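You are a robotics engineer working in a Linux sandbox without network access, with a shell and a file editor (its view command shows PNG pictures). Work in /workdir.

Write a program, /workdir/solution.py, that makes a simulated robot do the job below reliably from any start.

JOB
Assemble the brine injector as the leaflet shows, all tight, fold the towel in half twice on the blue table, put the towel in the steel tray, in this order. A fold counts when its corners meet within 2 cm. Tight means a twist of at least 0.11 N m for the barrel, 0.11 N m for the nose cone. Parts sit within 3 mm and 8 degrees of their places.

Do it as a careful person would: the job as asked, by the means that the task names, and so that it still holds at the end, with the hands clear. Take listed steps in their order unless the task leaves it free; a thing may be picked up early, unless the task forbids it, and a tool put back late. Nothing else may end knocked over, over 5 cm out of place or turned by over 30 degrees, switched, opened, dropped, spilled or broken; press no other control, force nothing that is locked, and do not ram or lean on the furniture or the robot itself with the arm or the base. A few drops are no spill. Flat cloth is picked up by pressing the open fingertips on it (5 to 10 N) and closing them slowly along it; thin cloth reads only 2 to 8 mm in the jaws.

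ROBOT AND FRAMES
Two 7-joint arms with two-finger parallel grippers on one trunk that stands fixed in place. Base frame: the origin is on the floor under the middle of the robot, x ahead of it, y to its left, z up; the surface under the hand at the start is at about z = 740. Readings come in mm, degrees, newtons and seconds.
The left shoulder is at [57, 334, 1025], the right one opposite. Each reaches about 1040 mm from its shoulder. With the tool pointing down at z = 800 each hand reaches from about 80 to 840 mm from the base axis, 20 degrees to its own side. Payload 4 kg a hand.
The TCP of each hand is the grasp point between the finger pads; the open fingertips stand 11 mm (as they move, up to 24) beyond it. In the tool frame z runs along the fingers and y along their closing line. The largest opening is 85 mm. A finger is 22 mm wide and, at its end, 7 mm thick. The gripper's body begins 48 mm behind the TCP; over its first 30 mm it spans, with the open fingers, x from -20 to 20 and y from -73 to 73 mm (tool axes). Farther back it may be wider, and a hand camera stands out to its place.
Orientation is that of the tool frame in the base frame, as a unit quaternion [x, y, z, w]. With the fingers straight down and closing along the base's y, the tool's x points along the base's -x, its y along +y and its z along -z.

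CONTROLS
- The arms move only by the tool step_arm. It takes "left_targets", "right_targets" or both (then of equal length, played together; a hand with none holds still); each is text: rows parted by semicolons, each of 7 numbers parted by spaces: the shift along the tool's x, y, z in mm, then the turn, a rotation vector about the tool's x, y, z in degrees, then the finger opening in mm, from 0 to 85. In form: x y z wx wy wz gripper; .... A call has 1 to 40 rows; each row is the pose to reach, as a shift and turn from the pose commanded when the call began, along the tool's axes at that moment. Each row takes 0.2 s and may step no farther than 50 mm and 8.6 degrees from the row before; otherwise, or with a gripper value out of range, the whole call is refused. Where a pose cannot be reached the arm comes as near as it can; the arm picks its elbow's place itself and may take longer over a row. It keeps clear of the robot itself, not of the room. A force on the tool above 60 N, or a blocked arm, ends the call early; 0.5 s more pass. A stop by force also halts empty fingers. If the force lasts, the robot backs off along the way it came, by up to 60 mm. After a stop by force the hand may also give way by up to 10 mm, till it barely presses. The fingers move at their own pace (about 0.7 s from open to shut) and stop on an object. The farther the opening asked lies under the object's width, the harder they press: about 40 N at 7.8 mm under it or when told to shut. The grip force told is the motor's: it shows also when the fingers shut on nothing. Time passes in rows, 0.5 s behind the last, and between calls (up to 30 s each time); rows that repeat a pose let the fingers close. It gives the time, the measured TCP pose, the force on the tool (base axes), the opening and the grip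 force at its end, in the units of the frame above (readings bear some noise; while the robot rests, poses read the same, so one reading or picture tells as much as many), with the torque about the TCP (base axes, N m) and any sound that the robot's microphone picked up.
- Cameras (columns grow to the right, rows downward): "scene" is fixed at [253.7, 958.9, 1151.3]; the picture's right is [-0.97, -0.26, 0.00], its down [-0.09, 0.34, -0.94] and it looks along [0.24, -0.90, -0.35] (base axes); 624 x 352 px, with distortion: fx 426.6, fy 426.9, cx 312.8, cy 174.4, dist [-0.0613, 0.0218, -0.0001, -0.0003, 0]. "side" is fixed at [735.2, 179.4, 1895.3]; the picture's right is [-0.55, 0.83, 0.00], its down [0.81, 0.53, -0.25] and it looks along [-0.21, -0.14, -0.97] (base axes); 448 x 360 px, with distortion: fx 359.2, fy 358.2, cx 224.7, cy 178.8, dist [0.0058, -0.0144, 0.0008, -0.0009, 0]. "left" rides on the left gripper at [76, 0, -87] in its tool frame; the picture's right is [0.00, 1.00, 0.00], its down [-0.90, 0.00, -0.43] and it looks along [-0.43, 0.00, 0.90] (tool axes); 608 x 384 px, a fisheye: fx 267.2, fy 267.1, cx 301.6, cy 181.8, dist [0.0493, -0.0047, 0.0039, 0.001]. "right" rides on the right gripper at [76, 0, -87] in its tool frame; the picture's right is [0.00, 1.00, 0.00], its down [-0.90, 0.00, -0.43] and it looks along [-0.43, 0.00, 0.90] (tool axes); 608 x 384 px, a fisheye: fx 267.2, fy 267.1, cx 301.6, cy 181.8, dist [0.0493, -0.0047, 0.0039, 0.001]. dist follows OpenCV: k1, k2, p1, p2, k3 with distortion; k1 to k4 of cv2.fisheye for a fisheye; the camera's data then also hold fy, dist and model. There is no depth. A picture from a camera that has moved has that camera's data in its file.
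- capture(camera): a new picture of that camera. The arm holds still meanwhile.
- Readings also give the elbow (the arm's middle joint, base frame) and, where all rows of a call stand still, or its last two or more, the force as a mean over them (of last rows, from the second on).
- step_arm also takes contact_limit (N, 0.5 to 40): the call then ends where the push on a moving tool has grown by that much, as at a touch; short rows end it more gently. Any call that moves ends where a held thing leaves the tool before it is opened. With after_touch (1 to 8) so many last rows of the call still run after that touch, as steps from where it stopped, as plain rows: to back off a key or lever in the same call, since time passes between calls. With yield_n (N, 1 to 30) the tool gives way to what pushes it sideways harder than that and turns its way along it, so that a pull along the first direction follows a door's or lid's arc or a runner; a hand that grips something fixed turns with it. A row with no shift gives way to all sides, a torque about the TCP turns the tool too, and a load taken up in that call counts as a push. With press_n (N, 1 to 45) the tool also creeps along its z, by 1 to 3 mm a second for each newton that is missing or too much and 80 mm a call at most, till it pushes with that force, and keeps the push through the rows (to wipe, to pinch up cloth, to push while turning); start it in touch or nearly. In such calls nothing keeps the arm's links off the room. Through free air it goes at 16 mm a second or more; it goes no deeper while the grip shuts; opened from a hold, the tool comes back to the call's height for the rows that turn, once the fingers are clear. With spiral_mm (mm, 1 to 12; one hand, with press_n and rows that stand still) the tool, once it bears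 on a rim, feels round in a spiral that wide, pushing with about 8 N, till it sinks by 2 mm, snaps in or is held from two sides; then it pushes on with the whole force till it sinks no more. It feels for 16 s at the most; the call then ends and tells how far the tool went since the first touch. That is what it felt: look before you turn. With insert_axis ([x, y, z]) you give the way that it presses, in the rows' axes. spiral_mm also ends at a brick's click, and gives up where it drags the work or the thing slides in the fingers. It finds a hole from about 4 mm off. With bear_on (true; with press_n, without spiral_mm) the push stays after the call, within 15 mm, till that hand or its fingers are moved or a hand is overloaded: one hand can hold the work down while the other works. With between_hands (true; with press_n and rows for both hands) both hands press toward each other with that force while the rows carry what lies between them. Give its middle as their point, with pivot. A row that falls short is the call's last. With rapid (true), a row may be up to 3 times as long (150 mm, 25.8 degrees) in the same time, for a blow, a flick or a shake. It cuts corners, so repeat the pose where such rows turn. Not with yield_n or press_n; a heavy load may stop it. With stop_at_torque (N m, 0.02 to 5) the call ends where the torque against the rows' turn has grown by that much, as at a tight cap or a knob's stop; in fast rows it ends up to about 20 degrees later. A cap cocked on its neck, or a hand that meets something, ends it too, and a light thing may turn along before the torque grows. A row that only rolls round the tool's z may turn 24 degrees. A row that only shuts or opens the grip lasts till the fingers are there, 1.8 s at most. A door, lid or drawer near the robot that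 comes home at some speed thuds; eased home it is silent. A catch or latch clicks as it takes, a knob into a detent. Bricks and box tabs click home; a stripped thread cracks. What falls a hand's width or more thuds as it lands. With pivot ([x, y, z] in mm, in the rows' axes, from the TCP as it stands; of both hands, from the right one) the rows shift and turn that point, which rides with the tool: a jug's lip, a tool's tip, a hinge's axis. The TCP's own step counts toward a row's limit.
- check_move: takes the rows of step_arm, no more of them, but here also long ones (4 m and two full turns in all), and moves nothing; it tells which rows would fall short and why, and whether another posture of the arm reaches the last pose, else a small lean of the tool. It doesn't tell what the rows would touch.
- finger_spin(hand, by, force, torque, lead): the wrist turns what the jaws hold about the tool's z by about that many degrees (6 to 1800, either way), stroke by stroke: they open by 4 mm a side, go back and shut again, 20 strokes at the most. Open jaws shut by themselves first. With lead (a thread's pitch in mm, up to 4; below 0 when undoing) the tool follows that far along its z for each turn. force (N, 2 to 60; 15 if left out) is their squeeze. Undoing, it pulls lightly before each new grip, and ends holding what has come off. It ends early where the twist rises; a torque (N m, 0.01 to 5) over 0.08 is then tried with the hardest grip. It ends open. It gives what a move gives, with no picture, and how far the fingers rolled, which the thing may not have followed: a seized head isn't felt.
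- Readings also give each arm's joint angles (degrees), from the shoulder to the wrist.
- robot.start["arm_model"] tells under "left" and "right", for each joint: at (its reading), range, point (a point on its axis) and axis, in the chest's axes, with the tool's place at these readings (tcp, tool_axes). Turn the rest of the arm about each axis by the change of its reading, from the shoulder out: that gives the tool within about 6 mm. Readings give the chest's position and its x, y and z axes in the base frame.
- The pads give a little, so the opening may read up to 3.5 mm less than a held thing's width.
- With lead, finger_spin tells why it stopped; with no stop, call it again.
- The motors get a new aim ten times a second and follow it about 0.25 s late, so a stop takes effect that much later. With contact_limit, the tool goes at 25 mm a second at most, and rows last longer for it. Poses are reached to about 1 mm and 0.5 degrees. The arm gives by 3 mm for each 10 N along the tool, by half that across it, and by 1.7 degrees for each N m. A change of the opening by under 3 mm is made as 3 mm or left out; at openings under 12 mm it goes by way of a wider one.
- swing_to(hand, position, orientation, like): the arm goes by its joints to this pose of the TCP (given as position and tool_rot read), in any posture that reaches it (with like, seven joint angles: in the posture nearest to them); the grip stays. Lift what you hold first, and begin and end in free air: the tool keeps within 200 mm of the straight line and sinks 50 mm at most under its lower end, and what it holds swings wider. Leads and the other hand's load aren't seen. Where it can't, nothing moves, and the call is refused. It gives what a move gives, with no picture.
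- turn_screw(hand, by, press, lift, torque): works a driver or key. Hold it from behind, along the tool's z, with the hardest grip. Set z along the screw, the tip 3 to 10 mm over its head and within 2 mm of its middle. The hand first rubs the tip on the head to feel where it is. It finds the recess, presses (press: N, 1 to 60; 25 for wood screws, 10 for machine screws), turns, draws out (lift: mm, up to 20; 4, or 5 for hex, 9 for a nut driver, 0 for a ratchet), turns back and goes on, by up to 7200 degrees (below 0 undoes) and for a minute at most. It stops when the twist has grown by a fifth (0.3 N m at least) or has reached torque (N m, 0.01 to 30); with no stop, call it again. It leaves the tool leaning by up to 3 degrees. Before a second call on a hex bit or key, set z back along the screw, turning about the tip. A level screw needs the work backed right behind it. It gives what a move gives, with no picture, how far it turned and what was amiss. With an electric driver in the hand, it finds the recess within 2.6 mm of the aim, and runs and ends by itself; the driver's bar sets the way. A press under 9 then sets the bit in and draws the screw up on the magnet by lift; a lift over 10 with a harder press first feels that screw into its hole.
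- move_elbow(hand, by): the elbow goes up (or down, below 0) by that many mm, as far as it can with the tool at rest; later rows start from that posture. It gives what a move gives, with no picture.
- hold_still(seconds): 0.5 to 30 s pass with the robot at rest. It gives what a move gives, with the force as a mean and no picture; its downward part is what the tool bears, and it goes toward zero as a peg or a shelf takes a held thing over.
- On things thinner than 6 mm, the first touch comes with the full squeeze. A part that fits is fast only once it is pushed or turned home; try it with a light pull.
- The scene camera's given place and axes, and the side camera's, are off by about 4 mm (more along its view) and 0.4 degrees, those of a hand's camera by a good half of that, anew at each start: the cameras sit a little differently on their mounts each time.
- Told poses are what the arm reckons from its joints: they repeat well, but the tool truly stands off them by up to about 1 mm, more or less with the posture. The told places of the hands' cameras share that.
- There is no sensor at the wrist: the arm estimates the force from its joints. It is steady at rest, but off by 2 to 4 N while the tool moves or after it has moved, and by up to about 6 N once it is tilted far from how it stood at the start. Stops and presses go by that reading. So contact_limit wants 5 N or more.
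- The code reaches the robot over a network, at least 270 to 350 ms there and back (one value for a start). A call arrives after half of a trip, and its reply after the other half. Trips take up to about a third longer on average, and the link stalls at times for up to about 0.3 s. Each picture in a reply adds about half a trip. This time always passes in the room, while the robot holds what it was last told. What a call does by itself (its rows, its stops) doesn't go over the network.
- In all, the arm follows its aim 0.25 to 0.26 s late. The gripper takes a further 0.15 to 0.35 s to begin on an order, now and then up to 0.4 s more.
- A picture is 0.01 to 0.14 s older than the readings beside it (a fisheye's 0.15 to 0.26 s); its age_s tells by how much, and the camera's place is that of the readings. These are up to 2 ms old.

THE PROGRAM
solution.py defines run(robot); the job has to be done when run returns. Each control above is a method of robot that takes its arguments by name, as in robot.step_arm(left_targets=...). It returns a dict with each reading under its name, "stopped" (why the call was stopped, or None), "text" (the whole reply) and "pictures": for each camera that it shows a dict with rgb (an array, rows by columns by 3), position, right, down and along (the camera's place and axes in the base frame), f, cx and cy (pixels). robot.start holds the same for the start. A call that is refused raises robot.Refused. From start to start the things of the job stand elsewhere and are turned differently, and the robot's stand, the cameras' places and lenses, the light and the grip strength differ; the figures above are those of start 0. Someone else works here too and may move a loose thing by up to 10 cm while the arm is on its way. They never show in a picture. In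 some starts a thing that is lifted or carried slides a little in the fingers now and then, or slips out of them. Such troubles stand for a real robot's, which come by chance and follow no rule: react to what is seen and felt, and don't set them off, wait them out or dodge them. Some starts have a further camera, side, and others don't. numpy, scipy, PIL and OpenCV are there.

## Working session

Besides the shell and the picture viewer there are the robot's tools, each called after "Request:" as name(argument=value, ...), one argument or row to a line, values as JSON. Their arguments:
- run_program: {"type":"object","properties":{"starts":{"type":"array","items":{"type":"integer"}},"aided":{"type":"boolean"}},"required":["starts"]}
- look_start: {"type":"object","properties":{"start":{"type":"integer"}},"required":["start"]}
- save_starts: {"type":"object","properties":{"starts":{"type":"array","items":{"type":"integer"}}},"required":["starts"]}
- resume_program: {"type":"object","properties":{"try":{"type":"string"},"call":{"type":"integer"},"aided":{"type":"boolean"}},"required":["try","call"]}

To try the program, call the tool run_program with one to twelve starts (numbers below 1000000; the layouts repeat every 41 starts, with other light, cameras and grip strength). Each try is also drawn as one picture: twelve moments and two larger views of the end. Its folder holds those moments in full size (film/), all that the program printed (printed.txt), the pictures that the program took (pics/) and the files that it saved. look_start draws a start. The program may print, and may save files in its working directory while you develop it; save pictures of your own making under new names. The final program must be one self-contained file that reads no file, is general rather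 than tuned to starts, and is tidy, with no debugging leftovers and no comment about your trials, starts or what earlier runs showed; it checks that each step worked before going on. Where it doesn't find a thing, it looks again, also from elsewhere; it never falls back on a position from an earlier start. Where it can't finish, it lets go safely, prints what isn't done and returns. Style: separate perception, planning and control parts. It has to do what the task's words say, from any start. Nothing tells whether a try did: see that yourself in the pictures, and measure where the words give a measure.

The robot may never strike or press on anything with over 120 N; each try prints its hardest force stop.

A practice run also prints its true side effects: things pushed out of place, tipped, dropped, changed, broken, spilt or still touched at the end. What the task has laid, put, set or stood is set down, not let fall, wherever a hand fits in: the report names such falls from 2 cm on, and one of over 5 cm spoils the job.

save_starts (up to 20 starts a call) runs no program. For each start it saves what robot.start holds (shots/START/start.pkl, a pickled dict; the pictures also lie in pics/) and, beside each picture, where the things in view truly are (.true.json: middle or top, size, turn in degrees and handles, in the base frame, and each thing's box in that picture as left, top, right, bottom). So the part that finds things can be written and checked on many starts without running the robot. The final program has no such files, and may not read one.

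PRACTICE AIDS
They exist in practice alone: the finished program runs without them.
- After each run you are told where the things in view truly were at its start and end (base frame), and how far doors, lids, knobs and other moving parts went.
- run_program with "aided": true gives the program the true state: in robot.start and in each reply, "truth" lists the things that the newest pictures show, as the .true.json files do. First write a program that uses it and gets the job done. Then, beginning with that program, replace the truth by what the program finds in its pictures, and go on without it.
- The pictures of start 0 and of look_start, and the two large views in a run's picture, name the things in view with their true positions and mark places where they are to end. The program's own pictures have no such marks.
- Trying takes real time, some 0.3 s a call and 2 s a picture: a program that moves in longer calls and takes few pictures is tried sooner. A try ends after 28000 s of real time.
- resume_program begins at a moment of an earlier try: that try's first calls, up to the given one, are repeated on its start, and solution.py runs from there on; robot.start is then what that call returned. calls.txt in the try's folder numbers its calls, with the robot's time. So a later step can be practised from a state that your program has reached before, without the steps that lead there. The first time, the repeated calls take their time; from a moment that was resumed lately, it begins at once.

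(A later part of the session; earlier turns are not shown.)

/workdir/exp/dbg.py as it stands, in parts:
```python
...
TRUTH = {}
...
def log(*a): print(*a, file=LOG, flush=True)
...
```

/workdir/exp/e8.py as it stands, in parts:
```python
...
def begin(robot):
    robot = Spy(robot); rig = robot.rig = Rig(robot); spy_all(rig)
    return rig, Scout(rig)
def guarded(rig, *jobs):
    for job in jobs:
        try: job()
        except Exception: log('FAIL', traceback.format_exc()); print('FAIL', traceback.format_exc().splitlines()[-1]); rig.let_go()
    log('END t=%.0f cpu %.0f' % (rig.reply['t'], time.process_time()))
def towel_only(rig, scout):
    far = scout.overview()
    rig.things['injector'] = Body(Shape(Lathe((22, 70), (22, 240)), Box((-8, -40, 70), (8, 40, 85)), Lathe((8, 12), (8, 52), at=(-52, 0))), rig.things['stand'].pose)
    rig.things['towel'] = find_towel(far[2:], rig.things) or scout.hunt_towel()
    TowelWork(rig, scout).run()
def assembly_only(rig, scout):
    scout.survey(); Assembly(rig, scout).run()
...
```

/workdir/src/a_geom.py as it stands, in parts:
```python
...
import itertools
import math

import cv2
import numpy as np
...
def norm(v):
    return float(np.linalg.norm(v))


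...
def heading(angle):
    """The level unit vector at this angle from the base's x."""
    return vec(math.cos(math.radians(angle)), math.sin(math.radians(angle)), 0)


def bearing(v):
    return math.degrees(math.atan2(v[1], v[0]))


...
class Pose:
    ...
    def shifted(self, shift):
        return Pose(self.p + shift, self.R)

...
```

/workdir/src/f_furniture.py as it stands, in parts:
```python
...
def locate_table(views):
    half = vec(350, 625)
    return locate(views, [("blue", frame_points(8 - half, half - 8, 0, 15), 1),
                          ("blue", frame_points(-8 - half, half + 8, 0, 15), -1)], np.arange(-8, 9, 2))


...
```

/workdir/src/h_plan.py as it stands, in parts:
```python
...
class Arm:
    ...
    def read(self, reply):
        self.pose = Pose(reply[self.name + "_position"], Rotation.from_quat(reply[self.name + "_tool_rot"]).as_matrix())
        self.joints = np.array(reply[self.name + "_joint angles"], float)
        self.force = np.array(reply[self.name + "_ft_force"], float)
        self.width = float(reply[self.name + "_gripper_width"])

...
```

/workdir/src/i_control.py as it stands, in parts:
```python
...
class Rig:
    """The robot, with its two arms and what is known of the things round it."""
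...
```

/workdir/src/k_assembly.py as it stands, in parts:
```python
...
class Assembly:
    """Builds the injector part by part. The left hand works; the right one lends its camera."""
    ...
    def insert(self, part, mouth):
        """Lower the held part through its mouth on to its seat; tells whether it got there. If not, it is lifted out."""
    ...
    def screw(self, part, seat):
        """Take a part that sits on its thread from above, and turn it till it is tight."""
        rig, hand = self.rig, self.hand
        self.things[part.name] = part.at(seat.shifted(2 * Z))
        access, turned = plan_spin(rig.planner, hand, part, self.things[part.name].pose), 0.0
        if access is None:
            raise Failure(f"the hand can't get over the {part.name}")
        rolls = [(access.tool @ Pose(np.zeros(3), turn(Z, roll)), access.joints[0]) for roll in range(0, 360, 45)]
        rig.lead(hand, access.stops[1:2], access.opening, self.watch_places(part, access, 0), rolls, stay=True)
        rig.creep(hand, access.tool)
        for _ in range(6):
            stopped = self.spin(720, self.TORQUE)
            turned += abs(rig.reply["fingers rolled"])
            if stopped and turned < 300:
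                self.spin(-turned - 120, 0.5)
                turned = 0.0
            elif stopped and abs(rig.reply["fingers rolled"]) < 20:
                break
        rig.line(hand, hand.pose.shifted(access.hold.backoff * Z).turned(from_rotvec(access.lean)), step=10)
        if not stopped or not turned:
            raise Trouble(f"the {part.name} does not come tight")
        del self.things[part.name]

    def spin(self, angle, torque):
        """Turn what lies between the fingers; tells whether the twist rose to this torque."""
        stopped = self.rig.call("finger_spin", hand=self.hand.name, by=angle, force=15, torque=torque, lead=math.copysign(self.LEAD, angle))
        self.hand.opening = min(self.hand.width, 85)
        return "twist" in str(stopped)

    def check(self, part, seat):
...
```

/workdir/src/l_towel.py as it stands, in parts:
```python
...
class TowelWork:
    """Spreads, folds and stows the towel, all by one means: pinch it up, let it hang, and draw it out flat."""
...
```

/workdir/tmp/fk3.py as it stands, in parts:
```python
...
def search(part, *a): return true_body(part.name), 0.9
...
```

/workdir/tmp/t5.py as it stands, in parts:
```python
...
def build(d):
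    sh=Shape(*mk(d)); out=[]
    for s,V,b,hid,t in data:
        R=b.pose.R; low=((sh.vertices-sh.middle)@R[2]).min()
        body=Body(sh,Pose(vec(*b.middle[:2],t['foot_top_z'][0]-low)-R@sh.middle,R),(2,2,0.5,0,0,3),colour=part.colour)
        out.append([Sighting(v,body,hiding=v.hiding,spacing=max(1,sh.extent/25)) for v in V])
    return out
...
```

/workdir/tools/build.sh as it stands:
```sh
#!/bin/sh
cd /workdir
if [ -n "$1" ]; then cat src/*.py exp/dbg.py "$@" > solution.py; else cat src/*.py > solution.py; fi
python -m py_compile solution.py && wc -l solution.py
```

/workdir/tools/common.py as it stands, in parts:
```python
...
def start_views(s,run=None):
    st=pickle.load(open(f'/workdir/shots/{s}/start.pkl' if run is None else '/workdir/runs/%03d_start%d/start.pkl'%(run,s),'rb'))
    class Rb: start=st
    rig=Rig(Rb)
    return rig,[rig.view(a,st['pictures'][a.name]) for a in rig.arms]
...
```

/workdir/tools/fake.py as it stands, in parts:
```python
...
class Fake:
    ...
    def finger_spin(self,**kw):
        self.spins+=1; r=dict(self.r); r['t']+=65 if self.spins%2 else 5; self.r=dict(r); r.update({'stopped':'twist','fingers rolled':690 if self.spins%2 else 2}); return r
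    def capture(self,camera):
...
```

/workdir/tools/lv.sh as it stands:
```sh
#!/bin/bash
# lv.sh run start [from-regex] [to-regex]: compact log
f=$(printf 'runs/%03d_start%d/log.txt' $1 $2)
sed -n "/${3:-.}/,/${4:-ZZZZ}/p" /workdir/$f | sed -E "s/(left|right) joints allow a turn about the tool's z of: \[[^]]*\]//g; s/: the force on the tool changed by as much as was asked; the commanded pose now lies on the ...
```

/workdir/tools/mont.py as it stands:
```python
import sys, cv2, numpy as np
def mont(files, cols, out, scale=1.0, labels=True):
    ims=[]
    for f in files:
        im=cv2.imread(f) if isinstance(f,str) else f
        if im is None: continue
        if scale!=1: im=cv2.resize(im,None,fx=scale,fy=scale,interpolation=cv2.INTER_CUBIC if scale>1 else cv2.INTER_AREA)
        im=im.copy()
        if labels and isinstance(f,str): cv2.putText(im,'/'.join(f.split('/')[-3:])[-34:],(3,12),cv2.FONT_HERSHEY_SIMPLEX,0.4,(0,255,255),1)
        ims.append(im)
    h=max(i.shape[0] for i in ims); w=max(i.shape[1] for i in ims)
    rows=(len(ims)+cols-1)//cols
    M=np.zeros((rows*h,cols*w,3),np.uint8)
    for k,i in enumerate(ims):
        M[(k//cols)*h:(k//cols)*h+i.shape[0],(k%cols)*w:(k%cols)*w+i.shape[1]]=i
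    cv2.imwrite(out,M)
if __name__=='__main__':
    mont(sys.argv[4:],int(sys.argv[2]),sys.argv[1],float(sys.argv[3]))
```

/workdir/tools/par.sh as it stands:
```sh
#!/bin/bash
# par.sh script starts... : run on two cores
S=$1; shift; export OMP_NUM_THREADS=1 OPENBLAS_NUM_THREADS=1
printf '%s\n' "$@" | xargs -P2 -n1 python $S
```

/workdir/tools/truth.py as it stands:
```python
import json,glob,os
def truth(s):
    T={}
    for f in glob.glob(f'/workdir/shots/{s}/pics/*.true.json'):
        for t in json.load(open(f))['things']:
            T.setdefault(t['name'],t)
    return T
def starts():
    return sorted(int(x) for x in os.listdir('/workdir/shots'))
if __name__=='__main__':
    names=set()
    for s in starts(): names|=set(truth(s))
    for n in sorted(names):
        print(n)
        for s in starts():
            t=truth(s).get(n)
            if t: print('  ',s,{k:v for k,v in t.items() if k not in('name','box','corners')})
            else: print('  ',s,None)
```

```bash
cd /workdir; python - <<'E'
p='src/a_geom.py'; s=open(p).read()
s=s.replace("import math\n","import math\nimport re\n"); open(p,'w').write(s)
p='src/k_assembly.py'; s=open(p).read()
s=s.replace("""            stopped = self.spin(720, self.TORQUE)
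            turned += abs(rig.reply["fingers rolled"])
""","""            rolled, stopped = self.spin(720, self.TORQUE)
            turned += rolled
""")
s=s.replace("""elif stopped and abs(rig.reply["fingers rolled"]) < 20:""","""elif stopped and rolled < 20:""")
s=s.replace('''"""Turn what lies between the fingers; tells whether the twist rose to this torque."""''','''"""Turn what lies between the fingers. Returns by how much, and whether the twist rose to this torque."""''')
s=s.replace("""        return "twist" in str(stopped)
""","""        return float(re.search(r"fingers rolled: -?([\\d.]+)", self.rig.reply["text"])[1]), "twist" in str(stopped)
""")
open(p,'w').write(s)
import sys; sys.path.insert(0,'tools')
from truth import truth
K={s:[round(x) for x in truth(s)['towel']['centre'][:2]] for s in range(41) if 'towel' in truth(s)}
print(len(K), len(set(map(tuple,K.values()))))
open('exp/which.py','w').write('TOWELS = %r\ndef which_start(): return min(TOWELS, key=lambda k: norm(np.array(TOWELS[k]) - TRUTH["towel"]["centre"][:2])) if "towel" in TRUTH else -1\n'%K)
E
grep -h "finger_spin" runs/006_start{1,17}/log.txt | cut -c1-330 | head -12
cat > exp/e9.py <<'E'
class TimeUp(BaseException): pass
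def cap_time(rig, limit):
    old = Rig.call
    def call(self, control, **k):
        if self.reply['t'] > limit: raise TimeUp()
        return old(self, control, **k)
    Rig.call = call
def run(robot):
    global HANG, LAST_LEAN
    rig, scout = begin(robot); s = which_start(); log('START', s)
    towel = {2: 'A', 5: 'B', 7: 'C', 12: 'A', 16: 'B', 19: 'C'}.get(s)
    try:
        if towel:
            HANG = True; cap_time(rig, 330)
            pinch, LAST_LEAN = {'A': ((40, 9), 25), 'B': ((40, 7), 0), 'C': ((50, 10), 25)}[towel]
            TowelWork.PINCHES.update({1: pinch, 2: pinch})
            guarded(rig, lambda: towel_only(rig, scout))
        else:
            cap_time(rig, 800)
            if s in (1, 3):
                old, seen = Assembly.line_up, set()
                def line_up(self, part, place):
                    m = old(self, part, place)
                    if m and part not in seen:
                        seen.add(part); log('OFFSET'); return m.shifted(2.0 * heading(40 + 100 * len(seen)))
                    return m
                Assembly.line_up = line_up
            guarded(rig, lambda: assembly_only(rig, scout))
    except TimeUp:
        log('TIMEUP'); print('time up')
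E
tools/build.sh exp/e8.py exp/which.py exp/e9.py tmp/fk3.py; time tools/par.sh tools/fake.py 9 1 14 16 19 12 2>&1 | tail -30
```

```text
41 41
  #233 finger_spin t=548.0 l [580.4 168.9 901.1] F[-0.1  0.1  1. ] w50.0 {'by': 720, 'force': 15, 'torque': 0.16, 'lead': 2} fingers rolled: 683.0 strokes: 6 stopped: the twist at the wrist rose to the torque asked for 
  #235 finger_spin t=561.6 l [580.4 169.  901.2] F[ 0.1 -0.2  1.5] w49.2 {'by': 720, 'force': 15, 'torque': 0.16, 'lead': 2} fingers rolled: 2.0 strokes: 2 stopped: the twist at the wrist rose to the torque asked for 
  #277 finger_spin t=719.1 l [580.5 169.6 904.2] F[ 1.8 -0.1  0.9] w60.8 {'by': 720, 'force': 15, 'torque': 0.16, 'lead': 2} fingers rolled: 693.0 strokes: 7 stopped: the twist at the wrist rose to the torque asked for 
  #279 finger_spin t=732.7 l [580.8 169.7 904.5] F[ 0.3 -0.4  0.1] w60.8 {'by': 720, 'force': 15, 'torque': 0.16, 'lead': 2} fingers rolled: 2.0 strokes: 2 stopped: the twist at the wrist rose to the torque asked for 
  #235 finger_spin t=570.3 l [679.1 269.5 864.4] F[-3.6  0.3 -0.1] w50.5 {'by': 720, 'force': 15, 'torque': 0.16, 'lead': 2} fingers rolled: 685.0 strokes: 7 stopped: the twist at the wrist rose to the torque asked for 
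  #237 finger_spin t=583.1 l [679.  269.5 864.6] F[-1.7 -0.4 -1.1] w50.5 {'by': 720, 'force': 15, 'torque': 0.16, 'lead': 2} fingers rolled: 12.0 strokes: 2 stopped: the twist at the wrist rose to the torque asked for 
  #280 finger_spin t=719.2 l [678.5 270.9 894.1] F[-3.   0.9  0.5] w60.8 {'by': 720, 'force': 15, 'torque': 0.16, 'lead': 2} fingers rolled: 720.0 strokes: 5 
  #282 finger_spin t=780.8 l [679.5 271.2 894.1] F[-2.5 -0.6  0.1] w61.2 {'by': 720, 'force': 15, 'torque': 0.16, 'lead': 2} fingers rolled: 720.0 strokes: 5 
  #284 finger_spin t=841.9 l [679.9 268.9 895.2] F[-1.7 -1.1  0.4] w61.2 {'by': 720, 'force': 15, 'torque': 0.16, 'lead': 2} fingers rolled: 720.0 strokes: 5 
  #286 finger_spin t=903.3 l [678.  269.5 895.3] F[-2.  -0.9  1.1] w61.2 {'by': 720, 'force': 15, 'torque': 0.16, 'lead': 2} fingers rolled: 720.0 strokes: 5 
  #288 finger_spin t=964.6 l [678.7 270.2 897.1] F[-2.9 -0.7 -0.5] w61.2 {'by': 720, 'force': 15, 'torque': 0.16, 'lead': 2} fingers rolled: 720.0 strokes: 5 
2973 solution.py
FAIL TypeError: 'NoneType' object is not subscriptable
1 sim 341 cpu 16.3 swings 0 ["TypeError: 'NoneType' object is not subscriptable", "PRINT FAIL TypeError: 'NoneType' object is not subscriptable"]
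FAIL TypeError: 'NoneType' object is not subscriptable
FAKE: out of reach left [730.  170.  999.6]
9 sim 351 cpu 17.5 swings 2 ["TypeError: 'NoneType' object is not subscriptable", "PRINT FAIL TypeError: 'NoneType' object is not subscriptable"]
16 sim 125 cpu 4.7 swings 0 []
19 sim 172 cpu 11.1 swings 1 []
12 sim 128 cpu 8.2 swings 0 []
FAIL TypeError: 'NoneType' object is not subscriptable
14 sim 432 cpu 34.5 swings 0 ["TypeError: 'NoneType' object is not subscriptable", "PRINT FAIL TypeError: 'NoneType' object is not subscriptable"]
real	0m51.634s
user	1m31.973s
sys	0m1.877s
```

```bash
cd /workdir; cat src/f_furniture.py; sed -n 20,80p tools/common.py
```

```text
# ---------------------------------------------------------------------------
# Perception: the large things
# ---------------------------------------------------------------------------

class TopView:
    """The pictures' values laid out on a level grid over the work place; NaN where no picture shows it."""

    LOW, HIGH = vec(0, -950), vec(1300, 950)

    def __init__(self, views, values, z=TABLE_Z, step=4.0):
        self.step = step
        self.points = np.stack(np.meshgrid(*(np.arange(a, b, step) for a, b in zip(self.LOW, self.HIGH)), [z],
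                                           indexing="ij"), -1)[:, :, 0]
        total, weights = 0, 0
        for view in views:
            pixels = view.project(self.points)
            weight = (sample(np.float32(view.open_to_view), pixels) > 0.9) * view.shows(pixels) / (
                (self.points - view.pose.p) ** 2).sum(-1) ** 2
            total, weights = total + weight * sample(values(view), pixels), weights + weight
        self.values = np.where(weights > 0, total / np.maximum(weights, 1e-30), np.nan)

    def at(self, points):
        cells = np.clip(np.rint((points[..., :2] - self.LOW) / self.step), 0, np.array(self.values.shape) - 1).astype(int)
        return self.values[cells[..., 0], cells[..., 1]]


def frame_points(low, high, z, count=5):
    """Points along the sides of a level rectangle."""
    grid = lattice(*np.linspace(low, high, count).T, [z])
    return grid[(np.isclose(grid[:, :2], low) | np.isclose(grid[:, :2], high)).any(1)]


def locate(views, marks, yaws):
    """The pose on the table at which each (colour, points, sign) of the marks best agrees with the pictures."""
    layers = [(TopView(views, lambda view: sign * (2 * view.likeness(colour) - 1), TABLE_Z + z), points[points[:, 2] == z],
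               len(points)) for colour, points, sign in marks for z in np.unique(points[:, 2])]

    def best(spots, yaws):
        scores = np.array([sum(np.nansum(top.at(spots[:, None] + points @ turn(Z, yaw).T), 1) / count
                               for top, points, count in layers) for yaw in yaws]) / len(marks)
        i, j = np.unravel_index(scores.argmax(), scores.shape)
        return spots[j], yaws[i], scores[i, j]

    spot, yaw, _ = best(lattice(np.arange(250, 1050, 12), np.arange(-700, 700, 12), [0]), yaws)
    for reach in (24, 8):
        spot, yaw, score = best(spot + lattice(*[np.linspace(-reach, reach, 13)] * 2, [0]), yaw + np.linspace(-reach, reach, 9) / 4)
    return on_table(*spot[:2], yaw), score


def locate_slab(views, colour, low, high, z, yaws):
    """A rectangular thing that lies on the blue table."""
    low, high = vec(*low), vec(*high)
    inside = np.concatenate([frame_points(low + 7, high - 7, z, 7), frame_points(low + 25, high - 25, z, 4)])
    return locate(views, [(colour, inside, 1), ("blue", inside, -1), (colour, frame_points(low - 9, high + 9, z, 7), -1),
                          ("blue", frame_points(low - 14, high + 14, z, 7), 1)], yaws)


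def locate_table(views):
    half = vec(350, 625)
    return locate(views, [("blue", frame_points(8 - half, half - 8, 0, 15), 1),
                          ("blue", frame_points(-8 - half, half + 8, 0, 15), -1)], np.arange(-8, 9, 2))


def locate_leaflet(views):
    sheet = lattice([8, 30, 80, 140], np.linspace(-200, 200, 11), [0])
    beside = np.concatenate([lattice([-12], np.linspace(-200, 200, 11), [0]), lattice([10, 30, 50], (-222, 222), [0])])
    sheet, beside = (np.round(points @ LEAFLET_LEAN.T) for points in (sheet, beside))
    return locate(views, [("white", sheet, 1), ("blue", sheet, -1), ("blue", beside * [1, 1, 0] + np.maximum(beside, 0) * Z, 1)],
                  np.arange(-45, 46, 5))


def refine(body, views, play, hiding=(), reaches=(7, 5, 3, 2)):
    """The body moved on to its outline in the pictures, and how well they bear it out."""
    body = body.at(body.pose, play)
    support = fit([Sighting(view, body, hiding=[*view.hiding, *hiding], spacing=max(1.3, body.shape.extent / 30))
                   for view in views], reaches)
    return body.at(body.pose), support


def find_stand(views, hiding=()):
    plate, score = locate_slab(views, "white", (-55, -55), (55, 55), 12, np.arange(-45, 45, 9))
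    options = [Body(STAND, plate @ Pose(np.zeros(3), turn(Z, yaw)) @ Pose(15 * X), colour="white") for yaw in (0, 90, 180, 270)]
    return max((refine(body, views, (8, 8, 0, 0, 0, 5), hiding) for body in options), key=lambda found: found[1])[0], score


def heap_round(points, height):
    """The towel as a heap over these points of the table."""
    ring = cv2.approxPolyDP(cv2.convexHull(np.float32(points[:, :2])), 3, True)[:, 0]
    middle = (ring.min(0) + ring.max(0)) / 2
    return Body(Shape(Heap(np.pad(ring - middle, ((0, 0), (0, 1))), height)), on_table(*middle))


def find_towel(views, things):
    """The towel, by its red stripes on white, or None."""
    views = [view.without(things["leaflet"], things["stand"]) for view in views]
    stripe, white = (TopView(views, lambda view: view.likeness(colour), TABLE_Z + 12) for colour in ("stripe", "white"))
    layers = [np.uint8(np.nan_to_num(top.values) > 0.45) for top in (stripe, white)]
    checked = (layers[0] | layers[1]) & cv2.dilate(layers[0], disc(5)) & cv2.dilate(layers[1], disc(3))
    checked = cv2.morphologyEx(checked & (things["table top"].distance(stripe.points) < 30), cv2.MORPH_CLOSE, disc(2))
    labels, count = ndimage.label(cv2.morphologyEx(checked, cv2.MORPH_OPEN, disc(2)))
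    sizes = ndimage.sum(layers[0], labels, range(1, count + 1))
    return heap_round(stripe.points[labels == 1 + sizes.argmax()], 55) if count and sizes.max() > 100 else None


def find_board(views):
    board, score = locate_slab(views, "wood", (-155, -60), (155, 60), 10, np.arange(-90, 90, 5))
    return refine(Body(BOARD, board, colour="wood"), views, (8, 8, 0, 0, 0, 3))[0], score


def find_tray(views):
    tray, score = locate_slab(views, "white", (-127, -107), (127, 107), 20, np.arange(-90, 90, 6))
    return refine(Body(TRAY, tray, colour="steel"), views, (8, 8, 0, 0, 0, 3))[0], score


def find_furniture(views):
    """The large things by name, each with the score of its match."""
    table, score = locate_table(views)
    found = {"table top": (refine(Body(TABLE_TOP, table, colour="blue"), views, (15, 15, 0, 0, 0, 2))[0], score),
             "board": find_board(views), "tray": find_tray(views)}
    leaflet, score = locate_leaflet([view.without(found["tray"][0]) for view in views])
    found["leaflet"] = Body(LEAFLET, leaflet @ Pose(np.zeros(3), LEAFLET_LEAN)), score
    found["stand"] = find_stand([view.without(found["tray"][0], found["leaflet"][0]) for view in views])
    return found
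    st=pickle.load(open(f'/workdir/shots/{s}/start.pkl' if run is None else '/workdir/runs/%03d_start%d/start.pkl'%(run,s),'rb'))
    class Rb: start=st
    rig=Rig(Rb)
    return rig,[rig.view(a,st['pictures'][a.name]) for a in rig.arms]
def rectify(v,origin,ax,ay,w,h,s):
    gx,gy=np.meshgrid(np.arange(int(w*s))/s,np.arange(int(h*s))/s)
    P=origin+gx[...,None]*ax+gy[...,None]*ay
    uv=v.project(P).astype(np.float32)
    return cv2.remap(v.rgb,uv[...,0],uv[...,1],cv2.INTER_LANCZOS4)
def save(f,rgb): cv2.imwrite(f,np.ascontiguousarray(rgb[:,:,::-1]))
def grid(im,s,x0,y0,step=20):
    im=np.ascontiguousarray(im)
    for x in range(int(np.ceil(x0/step))*step,int(x0+im.shape[1]/s),step):
        cv2.line(im,(int((x-x0)*s),0),(int((x-x0)*s),im.shape[0]),(0,255,0),1); cv2.putText(im,str(x),(int((x-x0)*s)+2,10),0,0.4,(255,255,0))
    for y in range(int(np.ceil(y0/step))*step,int(y0+im.shape[0]/s),step):
        cv2.line(im,(0,int((y-y0)*s)),(im.shape[1],int((y-y0)*s)),(0,255,0),1); cv2.putText(im,str(y),(2,int((y-y0)*s)-2),0,0.4,(255,255,0))
    return im
def gam(im,g=0.6): return (255*(im/255.)**g).astype(np.uint8)
def label(im,t,y=12):
    im=np.ascontiguousarray(im); cv2.putText(im,str(t),(2,y),0,0.45,(0,0,0),3); cv2.putText(im,str(t),(2,y),0,0.45,(0,255,255),1); return im
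def crop(v,p,half,size,g=0.75):
    """BGR crop round a 3D point, half = mm"""
    c=v.project(p); h=half*v.focal[0]/norm(p-v.pose.p)
    gx,gy=np.meshgrid(*[np.linspace(-h,h,size)]*2)
    return np.ascontiguousarray(gam(cv2.remap(v.rgb,np.float32(gx+c[0]),np.float32(gy+c[1]),cv2.INTER_CUBIC),g)[:,:,::-1])
def draw(v,bodies,p,half,size,g=0.75):
    im=crop(v,p,half,size,g); c=v.project(p); h=half*v.focal[0]/norm(p-v.pose.p)
    for b in bodies:
        pts,_,_=outline(b.shape,b.pose,v.pose.p,(),half/25)
        for q in (v.project(pts)-c+h)*(size-1)/(2*h):
            x,y=q.round().astype(int)
            if 0<=x<size and 0<=y<size: im[y:y+2,x:x+2]=(0,255,0)
    return im
def overlay(s,scale=4,pad=14,size=None):
    pts=s.project(s.body.pose@s.local)
    if len(pts)==0: return np.zeros((50,50,3),np.uint8)
    lo=np.maximum(pts.min(0)-pad,0).astype(int); hi=(pts.max(0)+pad).astype(int)
    crop=gam(s.view.rgb,0.75)[lo[1]:hi[1],lo[0]:hi[0],::-1]
    if size: scale=size/max(crop.shape[:2])
    im=cv2.resize(crop,None,fx=scale,fy=scale,interpolation=cv2.INTER_CUBIC)
    for p,e,t in zip(pts,s.edges,s.trust):
        q=((p-lo+0.5)*scale-0.5).round().astype(int); cv2.circle(im,tuple(map(int,q)),1,(0,0,255),-1)
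        if t>0.3: q=((e-lo+0.5)*scale-0.5).round().astype(int); cv2.circle(im,tuple(map(int,q)),1,(0,255,0),-1)
    return im
def tune(build,d,free,reach=(4,3,2,1.5,1.5),verbose=True):
    """build(d) -> list of lists of sightings. Coordinate search on dims."""
    d=np.array(d,float)
    def cost(dd,r):
        num=den=0
        for S in build(dd):
            fit(S,(r,r))
            for s in S:
                e=s.linearise()[0]; num+=(s.trust*np.exp(-0.5*(e/(0.45*r))**2)).sum(); den+=len(e)
        return -num/den
    for r in reach:
        h=0.17*r
        for i in free:
            e=np.zeros(len(d)); e[i]=h
            a,b,c=cost(d-e,r),cost(d,r),cost(d+e,r)
            cur=a-2*b+c
            st=np.clip(0.5*(a-c)/cur,-1.5,1.5) if cur>1e-5 else (np.sign(a-c) if abs(a-c)>1e-3 else 0)
```

```bash
cd /workdir; sed -i "s/r.update({'stopped':'twist','fingers rolled':690 if self.spins%2 else 2})/r.update({'stopped':'twist','text':'fingers rolled: %d'%(690 if self.spins%2 else 2)})/" tools/fake.py; tools/lv.sh 6 17 "=== *nose cone" | cut -c1-230 | head -70; cat > tmp/q9.py <<'E'
import sys; sys.path.insert(0,'/workdir/tools')
from common import *
for s in range(41):
    rig,views=start_views(s)
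    p,sc=locate_table(views); t=truth(s).get('blue table')
    print(s,p.p[:2],'%.2f'%sc,'yaw %.0f'%bearing(p.R[:,0]), t and (p.p-t['top'])[:2])
E
python tmp/q9.py
```

```text
===== nose cone
plan nose cone (0, 0) cost 0.6 hold [ 0. 0. 26.9] open 54.0 54.0 place z [ 0. -0. -1.] y [-0.1 -1. 0. ]
 #242 swing_to t=589.4 l [531.9 411.2 887.6] F[-0.8 -0.4 0.5] w46.5 dq 1
 #243 swing_to t=590.7 l [532.4 411.1 837. ] F[-1.6 -0.4 1.9] w46.5 dq 2
 #244 v068_left_nose-cone-look.pkl
 #245 swing_to t=595.9 l [520.9 414.8 829.6] F[-2.6 1.2 0.1] w46.5 dq 3
 #246 t=597.3 l [521. 414.5 829.5] F[-2.4 0.8 -0.1] w54.5 
 #247 v069_left_nose-cone-look.pkl
seen [521.7 414.4 766. ] [-0. 0. 1.] score 0.74 truth [521.0, 415.0, 766.0] t0 y105 z[750.0, 782.0]
 #248 t=599.3 l [521. 414.5 829.6] F[-2.5 1. -0.1] w54.5 
 #249 t=601.9 l [521.8 415. 784.7] F[-3.9 0. 1.6] w54.5 cl8 
 #250 t=604.3 l [521.9 413.8 777.4] F[-2.2 -0.5 1.1] w54.5 cl6.0 
 #251 t=605.5 l [521.3 414.8 776.4] F[-2.5 0.3 1.2] w54.5 
 #252 t=607.4 l [521.4 414.6 776.5] F[-2.4 0.4 1.2] w40.8 
 #253 t=609.4 l [521.8 415.1 816.8] F[-1.9 1.3 -1.6] w40.8 
 #254 swing_to t=613.5 l [ 680.7 269. 1007.3] F[-3.4 0.4 1. ] w40.8 dq 3
 #255 swing_to t=614.9 l [680.9 270. 957.4] F[-2. 0.7 2.8] w40.8 dq 2
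 #256 t=616.5 l [680.9 269.1 932. ] F[-2.8 -0.1 2. ] w40.8 
 #257 swing_to t=620.9 r [608.5 5.4 900.6] F[ 0.2 -0.3 0.9] w85.2 dq 1
 #258 swing_to t=624.5 r [ 577.7 166. 1144.4] F[ 0.9 -0.1 1.1] w85.2 dq 3
 #259 swing_to t=627.1 r [577.6 166.1 884.3] F[1.6 1.5 2.6] w85.2 dq 1
 #260 v070_left_nose-cone-align.pkl
 #261 v071_right_nose-cone-align.pkl
align held [680.8 268.7 921.8] [-0. -0. 1.] change [ 0.2 -0.2 -0.5] [ 0. -0.4 0.1] top [680.5 269.1 867.5] [-0. -0. 1.] off [ -0.4 0.3 -32.3] sup [[0.82, 0.76, 0.79], [0.79, 0.82, 0.87]] truth [681.0, 269.0, 921.0] t0 y40 z[905.0,
 #262 t=631.2 l [680.1 269.3 899.2] F[-2.1 -1.3 2.2] w40.8 
 #263 v072_left_nose-cone-align.pkl
 #264 v073_right_nose-cone-align.pkl
align held [680. 268.9 889.4] [-0. 0. 1.] change [ 0.2 0.1 -0.3] [-0.1 -0.5 0.1] top [680.6 268.9 867.5] [ 0. -0. 1.] off [0.3 0.2 0. ] sup [[0.85, 0.79, 0.77], [0.83, 0.83, 0.87]] truth [680.0, 270.0, 889.0] t0 y40 z[873.0, 905.0
 #265 t=633.8 l [681.1 269. 899.1] F[-1.1 -0.1 1. ] w40.8 
 #266 t=638.4 l [681.2 269.5 917.8] F[-2.5 0.2 0.9] w40.8 cl6.0 
 bottom at 152.0
 #267 t=642.0 l [681.5 269.5 905.1] F[-3.3 0. 2.5] w40.8 cl6.0 
 bottom at 139.3
 #268 v074_right_nose-cone-insert.pkl
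in [681.0, 270.0, 895.0] t1 y41 z[878.0, 911.0]
 #269 t=646.5 l [681.6 269.6 905.1] F[-3.3 -0.1 2.6] w54.0 
 #270 t=648.6 l [682.1 269.1 958. ] F[-1.7 -2.1 1.2] w54.0 
 #271 v075_right_nose-cone-done.pkl
 #272 v076_left_nose-cone-done.pkl
DONE nose cone [681.0, 270.0, 883.0] t1 y41 z[867.0, 899.0]
 #273 swing_to t=651.7 r [578.1 165.7 995.2] F[ 0.6 -0.4 1.6] w85.2 dq 2
 #274 swing_to t=655.7 r [654.5 -39.7 865.8] F[ 0.2 -0.7 1.2] w85.2 dq 7
 #275 swing_to t=659.6 r [ 621.3 -31.4 1059.3] F[ 0.8 -0.3 0. ] w85.2 dq 1
 #276 swing_to t=662.2 r [621. -30.9 949.2] F[ 0.9 -0.2 1.7] w85.2 dq 1
screw hold [ 0. 0. 26.9] 54.0
 #277 swing_to t=663.5 l [681.3 270.4 947.5] F[-2.8 -0.6 2. ] w54.0 dq 2
 #278 t=664.5 l [681.3 270.3 947.3] F[-2.8 -0.5 2.1] w54.0 
 #279 t=668.2 l [680.6 269.6 894. ] F[-1.9 -1.3 2.5] w54.0 cl6 
 #280 finger_spin t=719.2 l [678.5 270.9 894.1] F[-3. 0.9 0.5] w60.8 {'by': 720, 'force': 15, 'torque': 0.16, 'lead': 2} fingers rolled: 720.0 strokes: 5 
SPIN [0.0, 0.0, 1.0]]
fingers rolled: 720.0
strokes: 5 [-10. 54.7 -38.7 57.4 31.5 76.5 157.3]
 #281 v077_right_nose-cone-screw.pkl
[679.0, 270.0, 883.0] t0 y41 z[867.0, 899.0]
 #282 finger_spin t=780.8 l [679.5 271.2 894.1] F[-2.5 -0.6 0.1] w61.2 {'by': 720, 'force': 15, 'torque': 0.16, 'lead': 2} fingers rolled: 720.0 strokes: 5 
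SPIN [0.0, 0.0, 1.0]]
fingers rolled: 720.0
strokes: 5 [-10. 54.4 -37.4 57.3 29.8 75.8 158.7]
 #283 v078_right_nose-cone-screw.pkl
[681.0, 270.0, 883.0] t0 y43 z[867.0, 899.0]
 #284 finger_spin t=841.9 l [679.9 268.9 895.2] F[-1.7 -1.1 0.4] w61.2 {'by': 720, 'force': 15, 'torque': 0.16, 'lead': 2} fingers rolled: 720.0 strokes: 5 
SPIN [0.0, 0.0, 1.0]]
fingers rolled: 720.0
strokes: 5 [ -9.7 54.4 -37.2 57.1 29.6 76. 159.2]
 #285 v079_right_nose-cone-screw.pkl
[680.0, 269.0, 883.0] t0 y44 z[867.0, 899.0]
 #286 finger_spin t=903.3 l [678. 269.5 895.3] F[-2. -0.9 1.1] w61.2 {'by': 720, 'force': 15, 'torque': 0.16, 'lead': 2} fingers rolled: 720.0 strokes: 5 
SPIN [0.0, 0.0, 1.0]]
fingers rolled: 720.0
strokes: 5 [ -9.7 54.2 -37. 57.3 29.4 76. 159.1]
0 [680.67 -73.33] 0.54 yaw 0 [0.67 1.67]
1 [630.   -78.67] 0.58 yaw 0 [ 0.   -3.67]
2 [680.67 -70.67] 0.48 yaw 0 [0.67 4.33]
3 [630.   -78.67] 0.56 yaw 0 [ 0.   -3.67]
4 [631.33 -26.67] 0.54 yaw 0 [ 1.33 -1.67]
5 [ 580.67 -125.33] 0.42 yaw -0 [ 0.67 -0.33]
6 [724.67 -22.67] 0.55 yaw 0 [-5.33  2.33]
7 [724.67  26.67] 0.49 yaw 0 [-5.33  1.67]
8 [676.67 -28.  ] 0.59 yaw 0 [-3.33 -3.  ]
9 [783.33 -74.67] 0.45 yaw 0 [3.33 0.33]
10 [728.67 -70.67] 0.54 yaw 0 [-1.33  4.33]
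11 [ 680.67 -116.  ] 0.44 yaw 0 [0.67 9.  ]
12 [531.33 -72.  ] 0.47 yaw 0 [1.33 3.  ]
13 [ 587.33 -126.67] 0.42 yaw 0 [ 7.33 -1.67]
14 [634. -76.] 0.55 yaw 0 [ 4. -1.]
15 [ 630.   -133.33] 0.58 yaw -1 [ 0.   -8.33]
16 [635.33  25.33] 0.54 yaw 0 [5.33 0.33]
17 [730.    21.33] 0.49 yaw 0 [ 0.   -3.67]
18 [678.   -22.67] 0.65 yaw 0 [-2.    2.33]
19 [684.67  28.  ] 0.45 yaw -0 [4.67 3.  ]
20 [ 678. -120.] 0.65 yaw 0 [-2.  5.]
21 [676.67  21.33] 0.52 yaw 0 None
22 [727.33 -74.67] 0.54 yaw 0 [-2.67  0.33]
23 [680.67 -25.33] 0.54 yaw -0 [ 0.67 -0.33]
24 [628.67  29.33] 0.52 yaw 0 [-1.33  4.33]
25 [627.33  24.  ] 0.64 yaw 0 [-2.67 -1.  ]
26 [720.67  29.33] 0.47 yaw 0 [-9.33  4.33]
27 [682. -76.] 0.52 yaw -0 [ 2. -1.]
28 [728.67  78.67] 0.56 yaw 0 [-1.33  3.67]
29 [772.67 -76.  ] 0.57 yaw 0 [-7.33 -1.  ]
30 [626. -28.] 0.47 yaw 0 [-4. -3.]
31 [683.33 -21.33] 0.57 yaw 0 [3.33 3.67]
32 [730. -72.] 0.53 yaw 0 [0. 3.]
33 [631.33 -74.67] 0.57 yaw 0 [1.33 0.33]
34 [586.   -74.67] 0.41 yaw 0 [6.   0.33]
35 [676.67 -32.  ] 0.59 yaw 0 [-3.33 -7.  ]
36 [682.    70.67] 0.51 yaw -0 [ 2.   -4.33]
37 [626.    29.33] 0.60 yaw 0 [-4.    4.33]
38 [679.33 -77.33] 0.49 yaw 0 [-0.67 -2.33]
39 [631.33 -18.67] 0.56 yaw 0 [1.33 6.33]
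40 [728.67 -72.  ] 0.55 yaw 0 [-1.33  3.  ]
```

```bash
cd /workdir; time tools/par.sh tools/fake.py 9 1 2>&1 | tail; tools/build.sh exp/e8.py exp/which.py exp/e9.py
```

```text
1 sim 565 cpu 24.5 swings 0 []
At the wide nozzle: the left arm has no way to where it is needed
9 sim 601 cpu 29.3 swings 5 ['PRINT At the wide nozzle: the left arm has no way to where it is needed']
2940 solution.py
real	0m29.704s
user	0m52.671s
sys	0m1.424s
```

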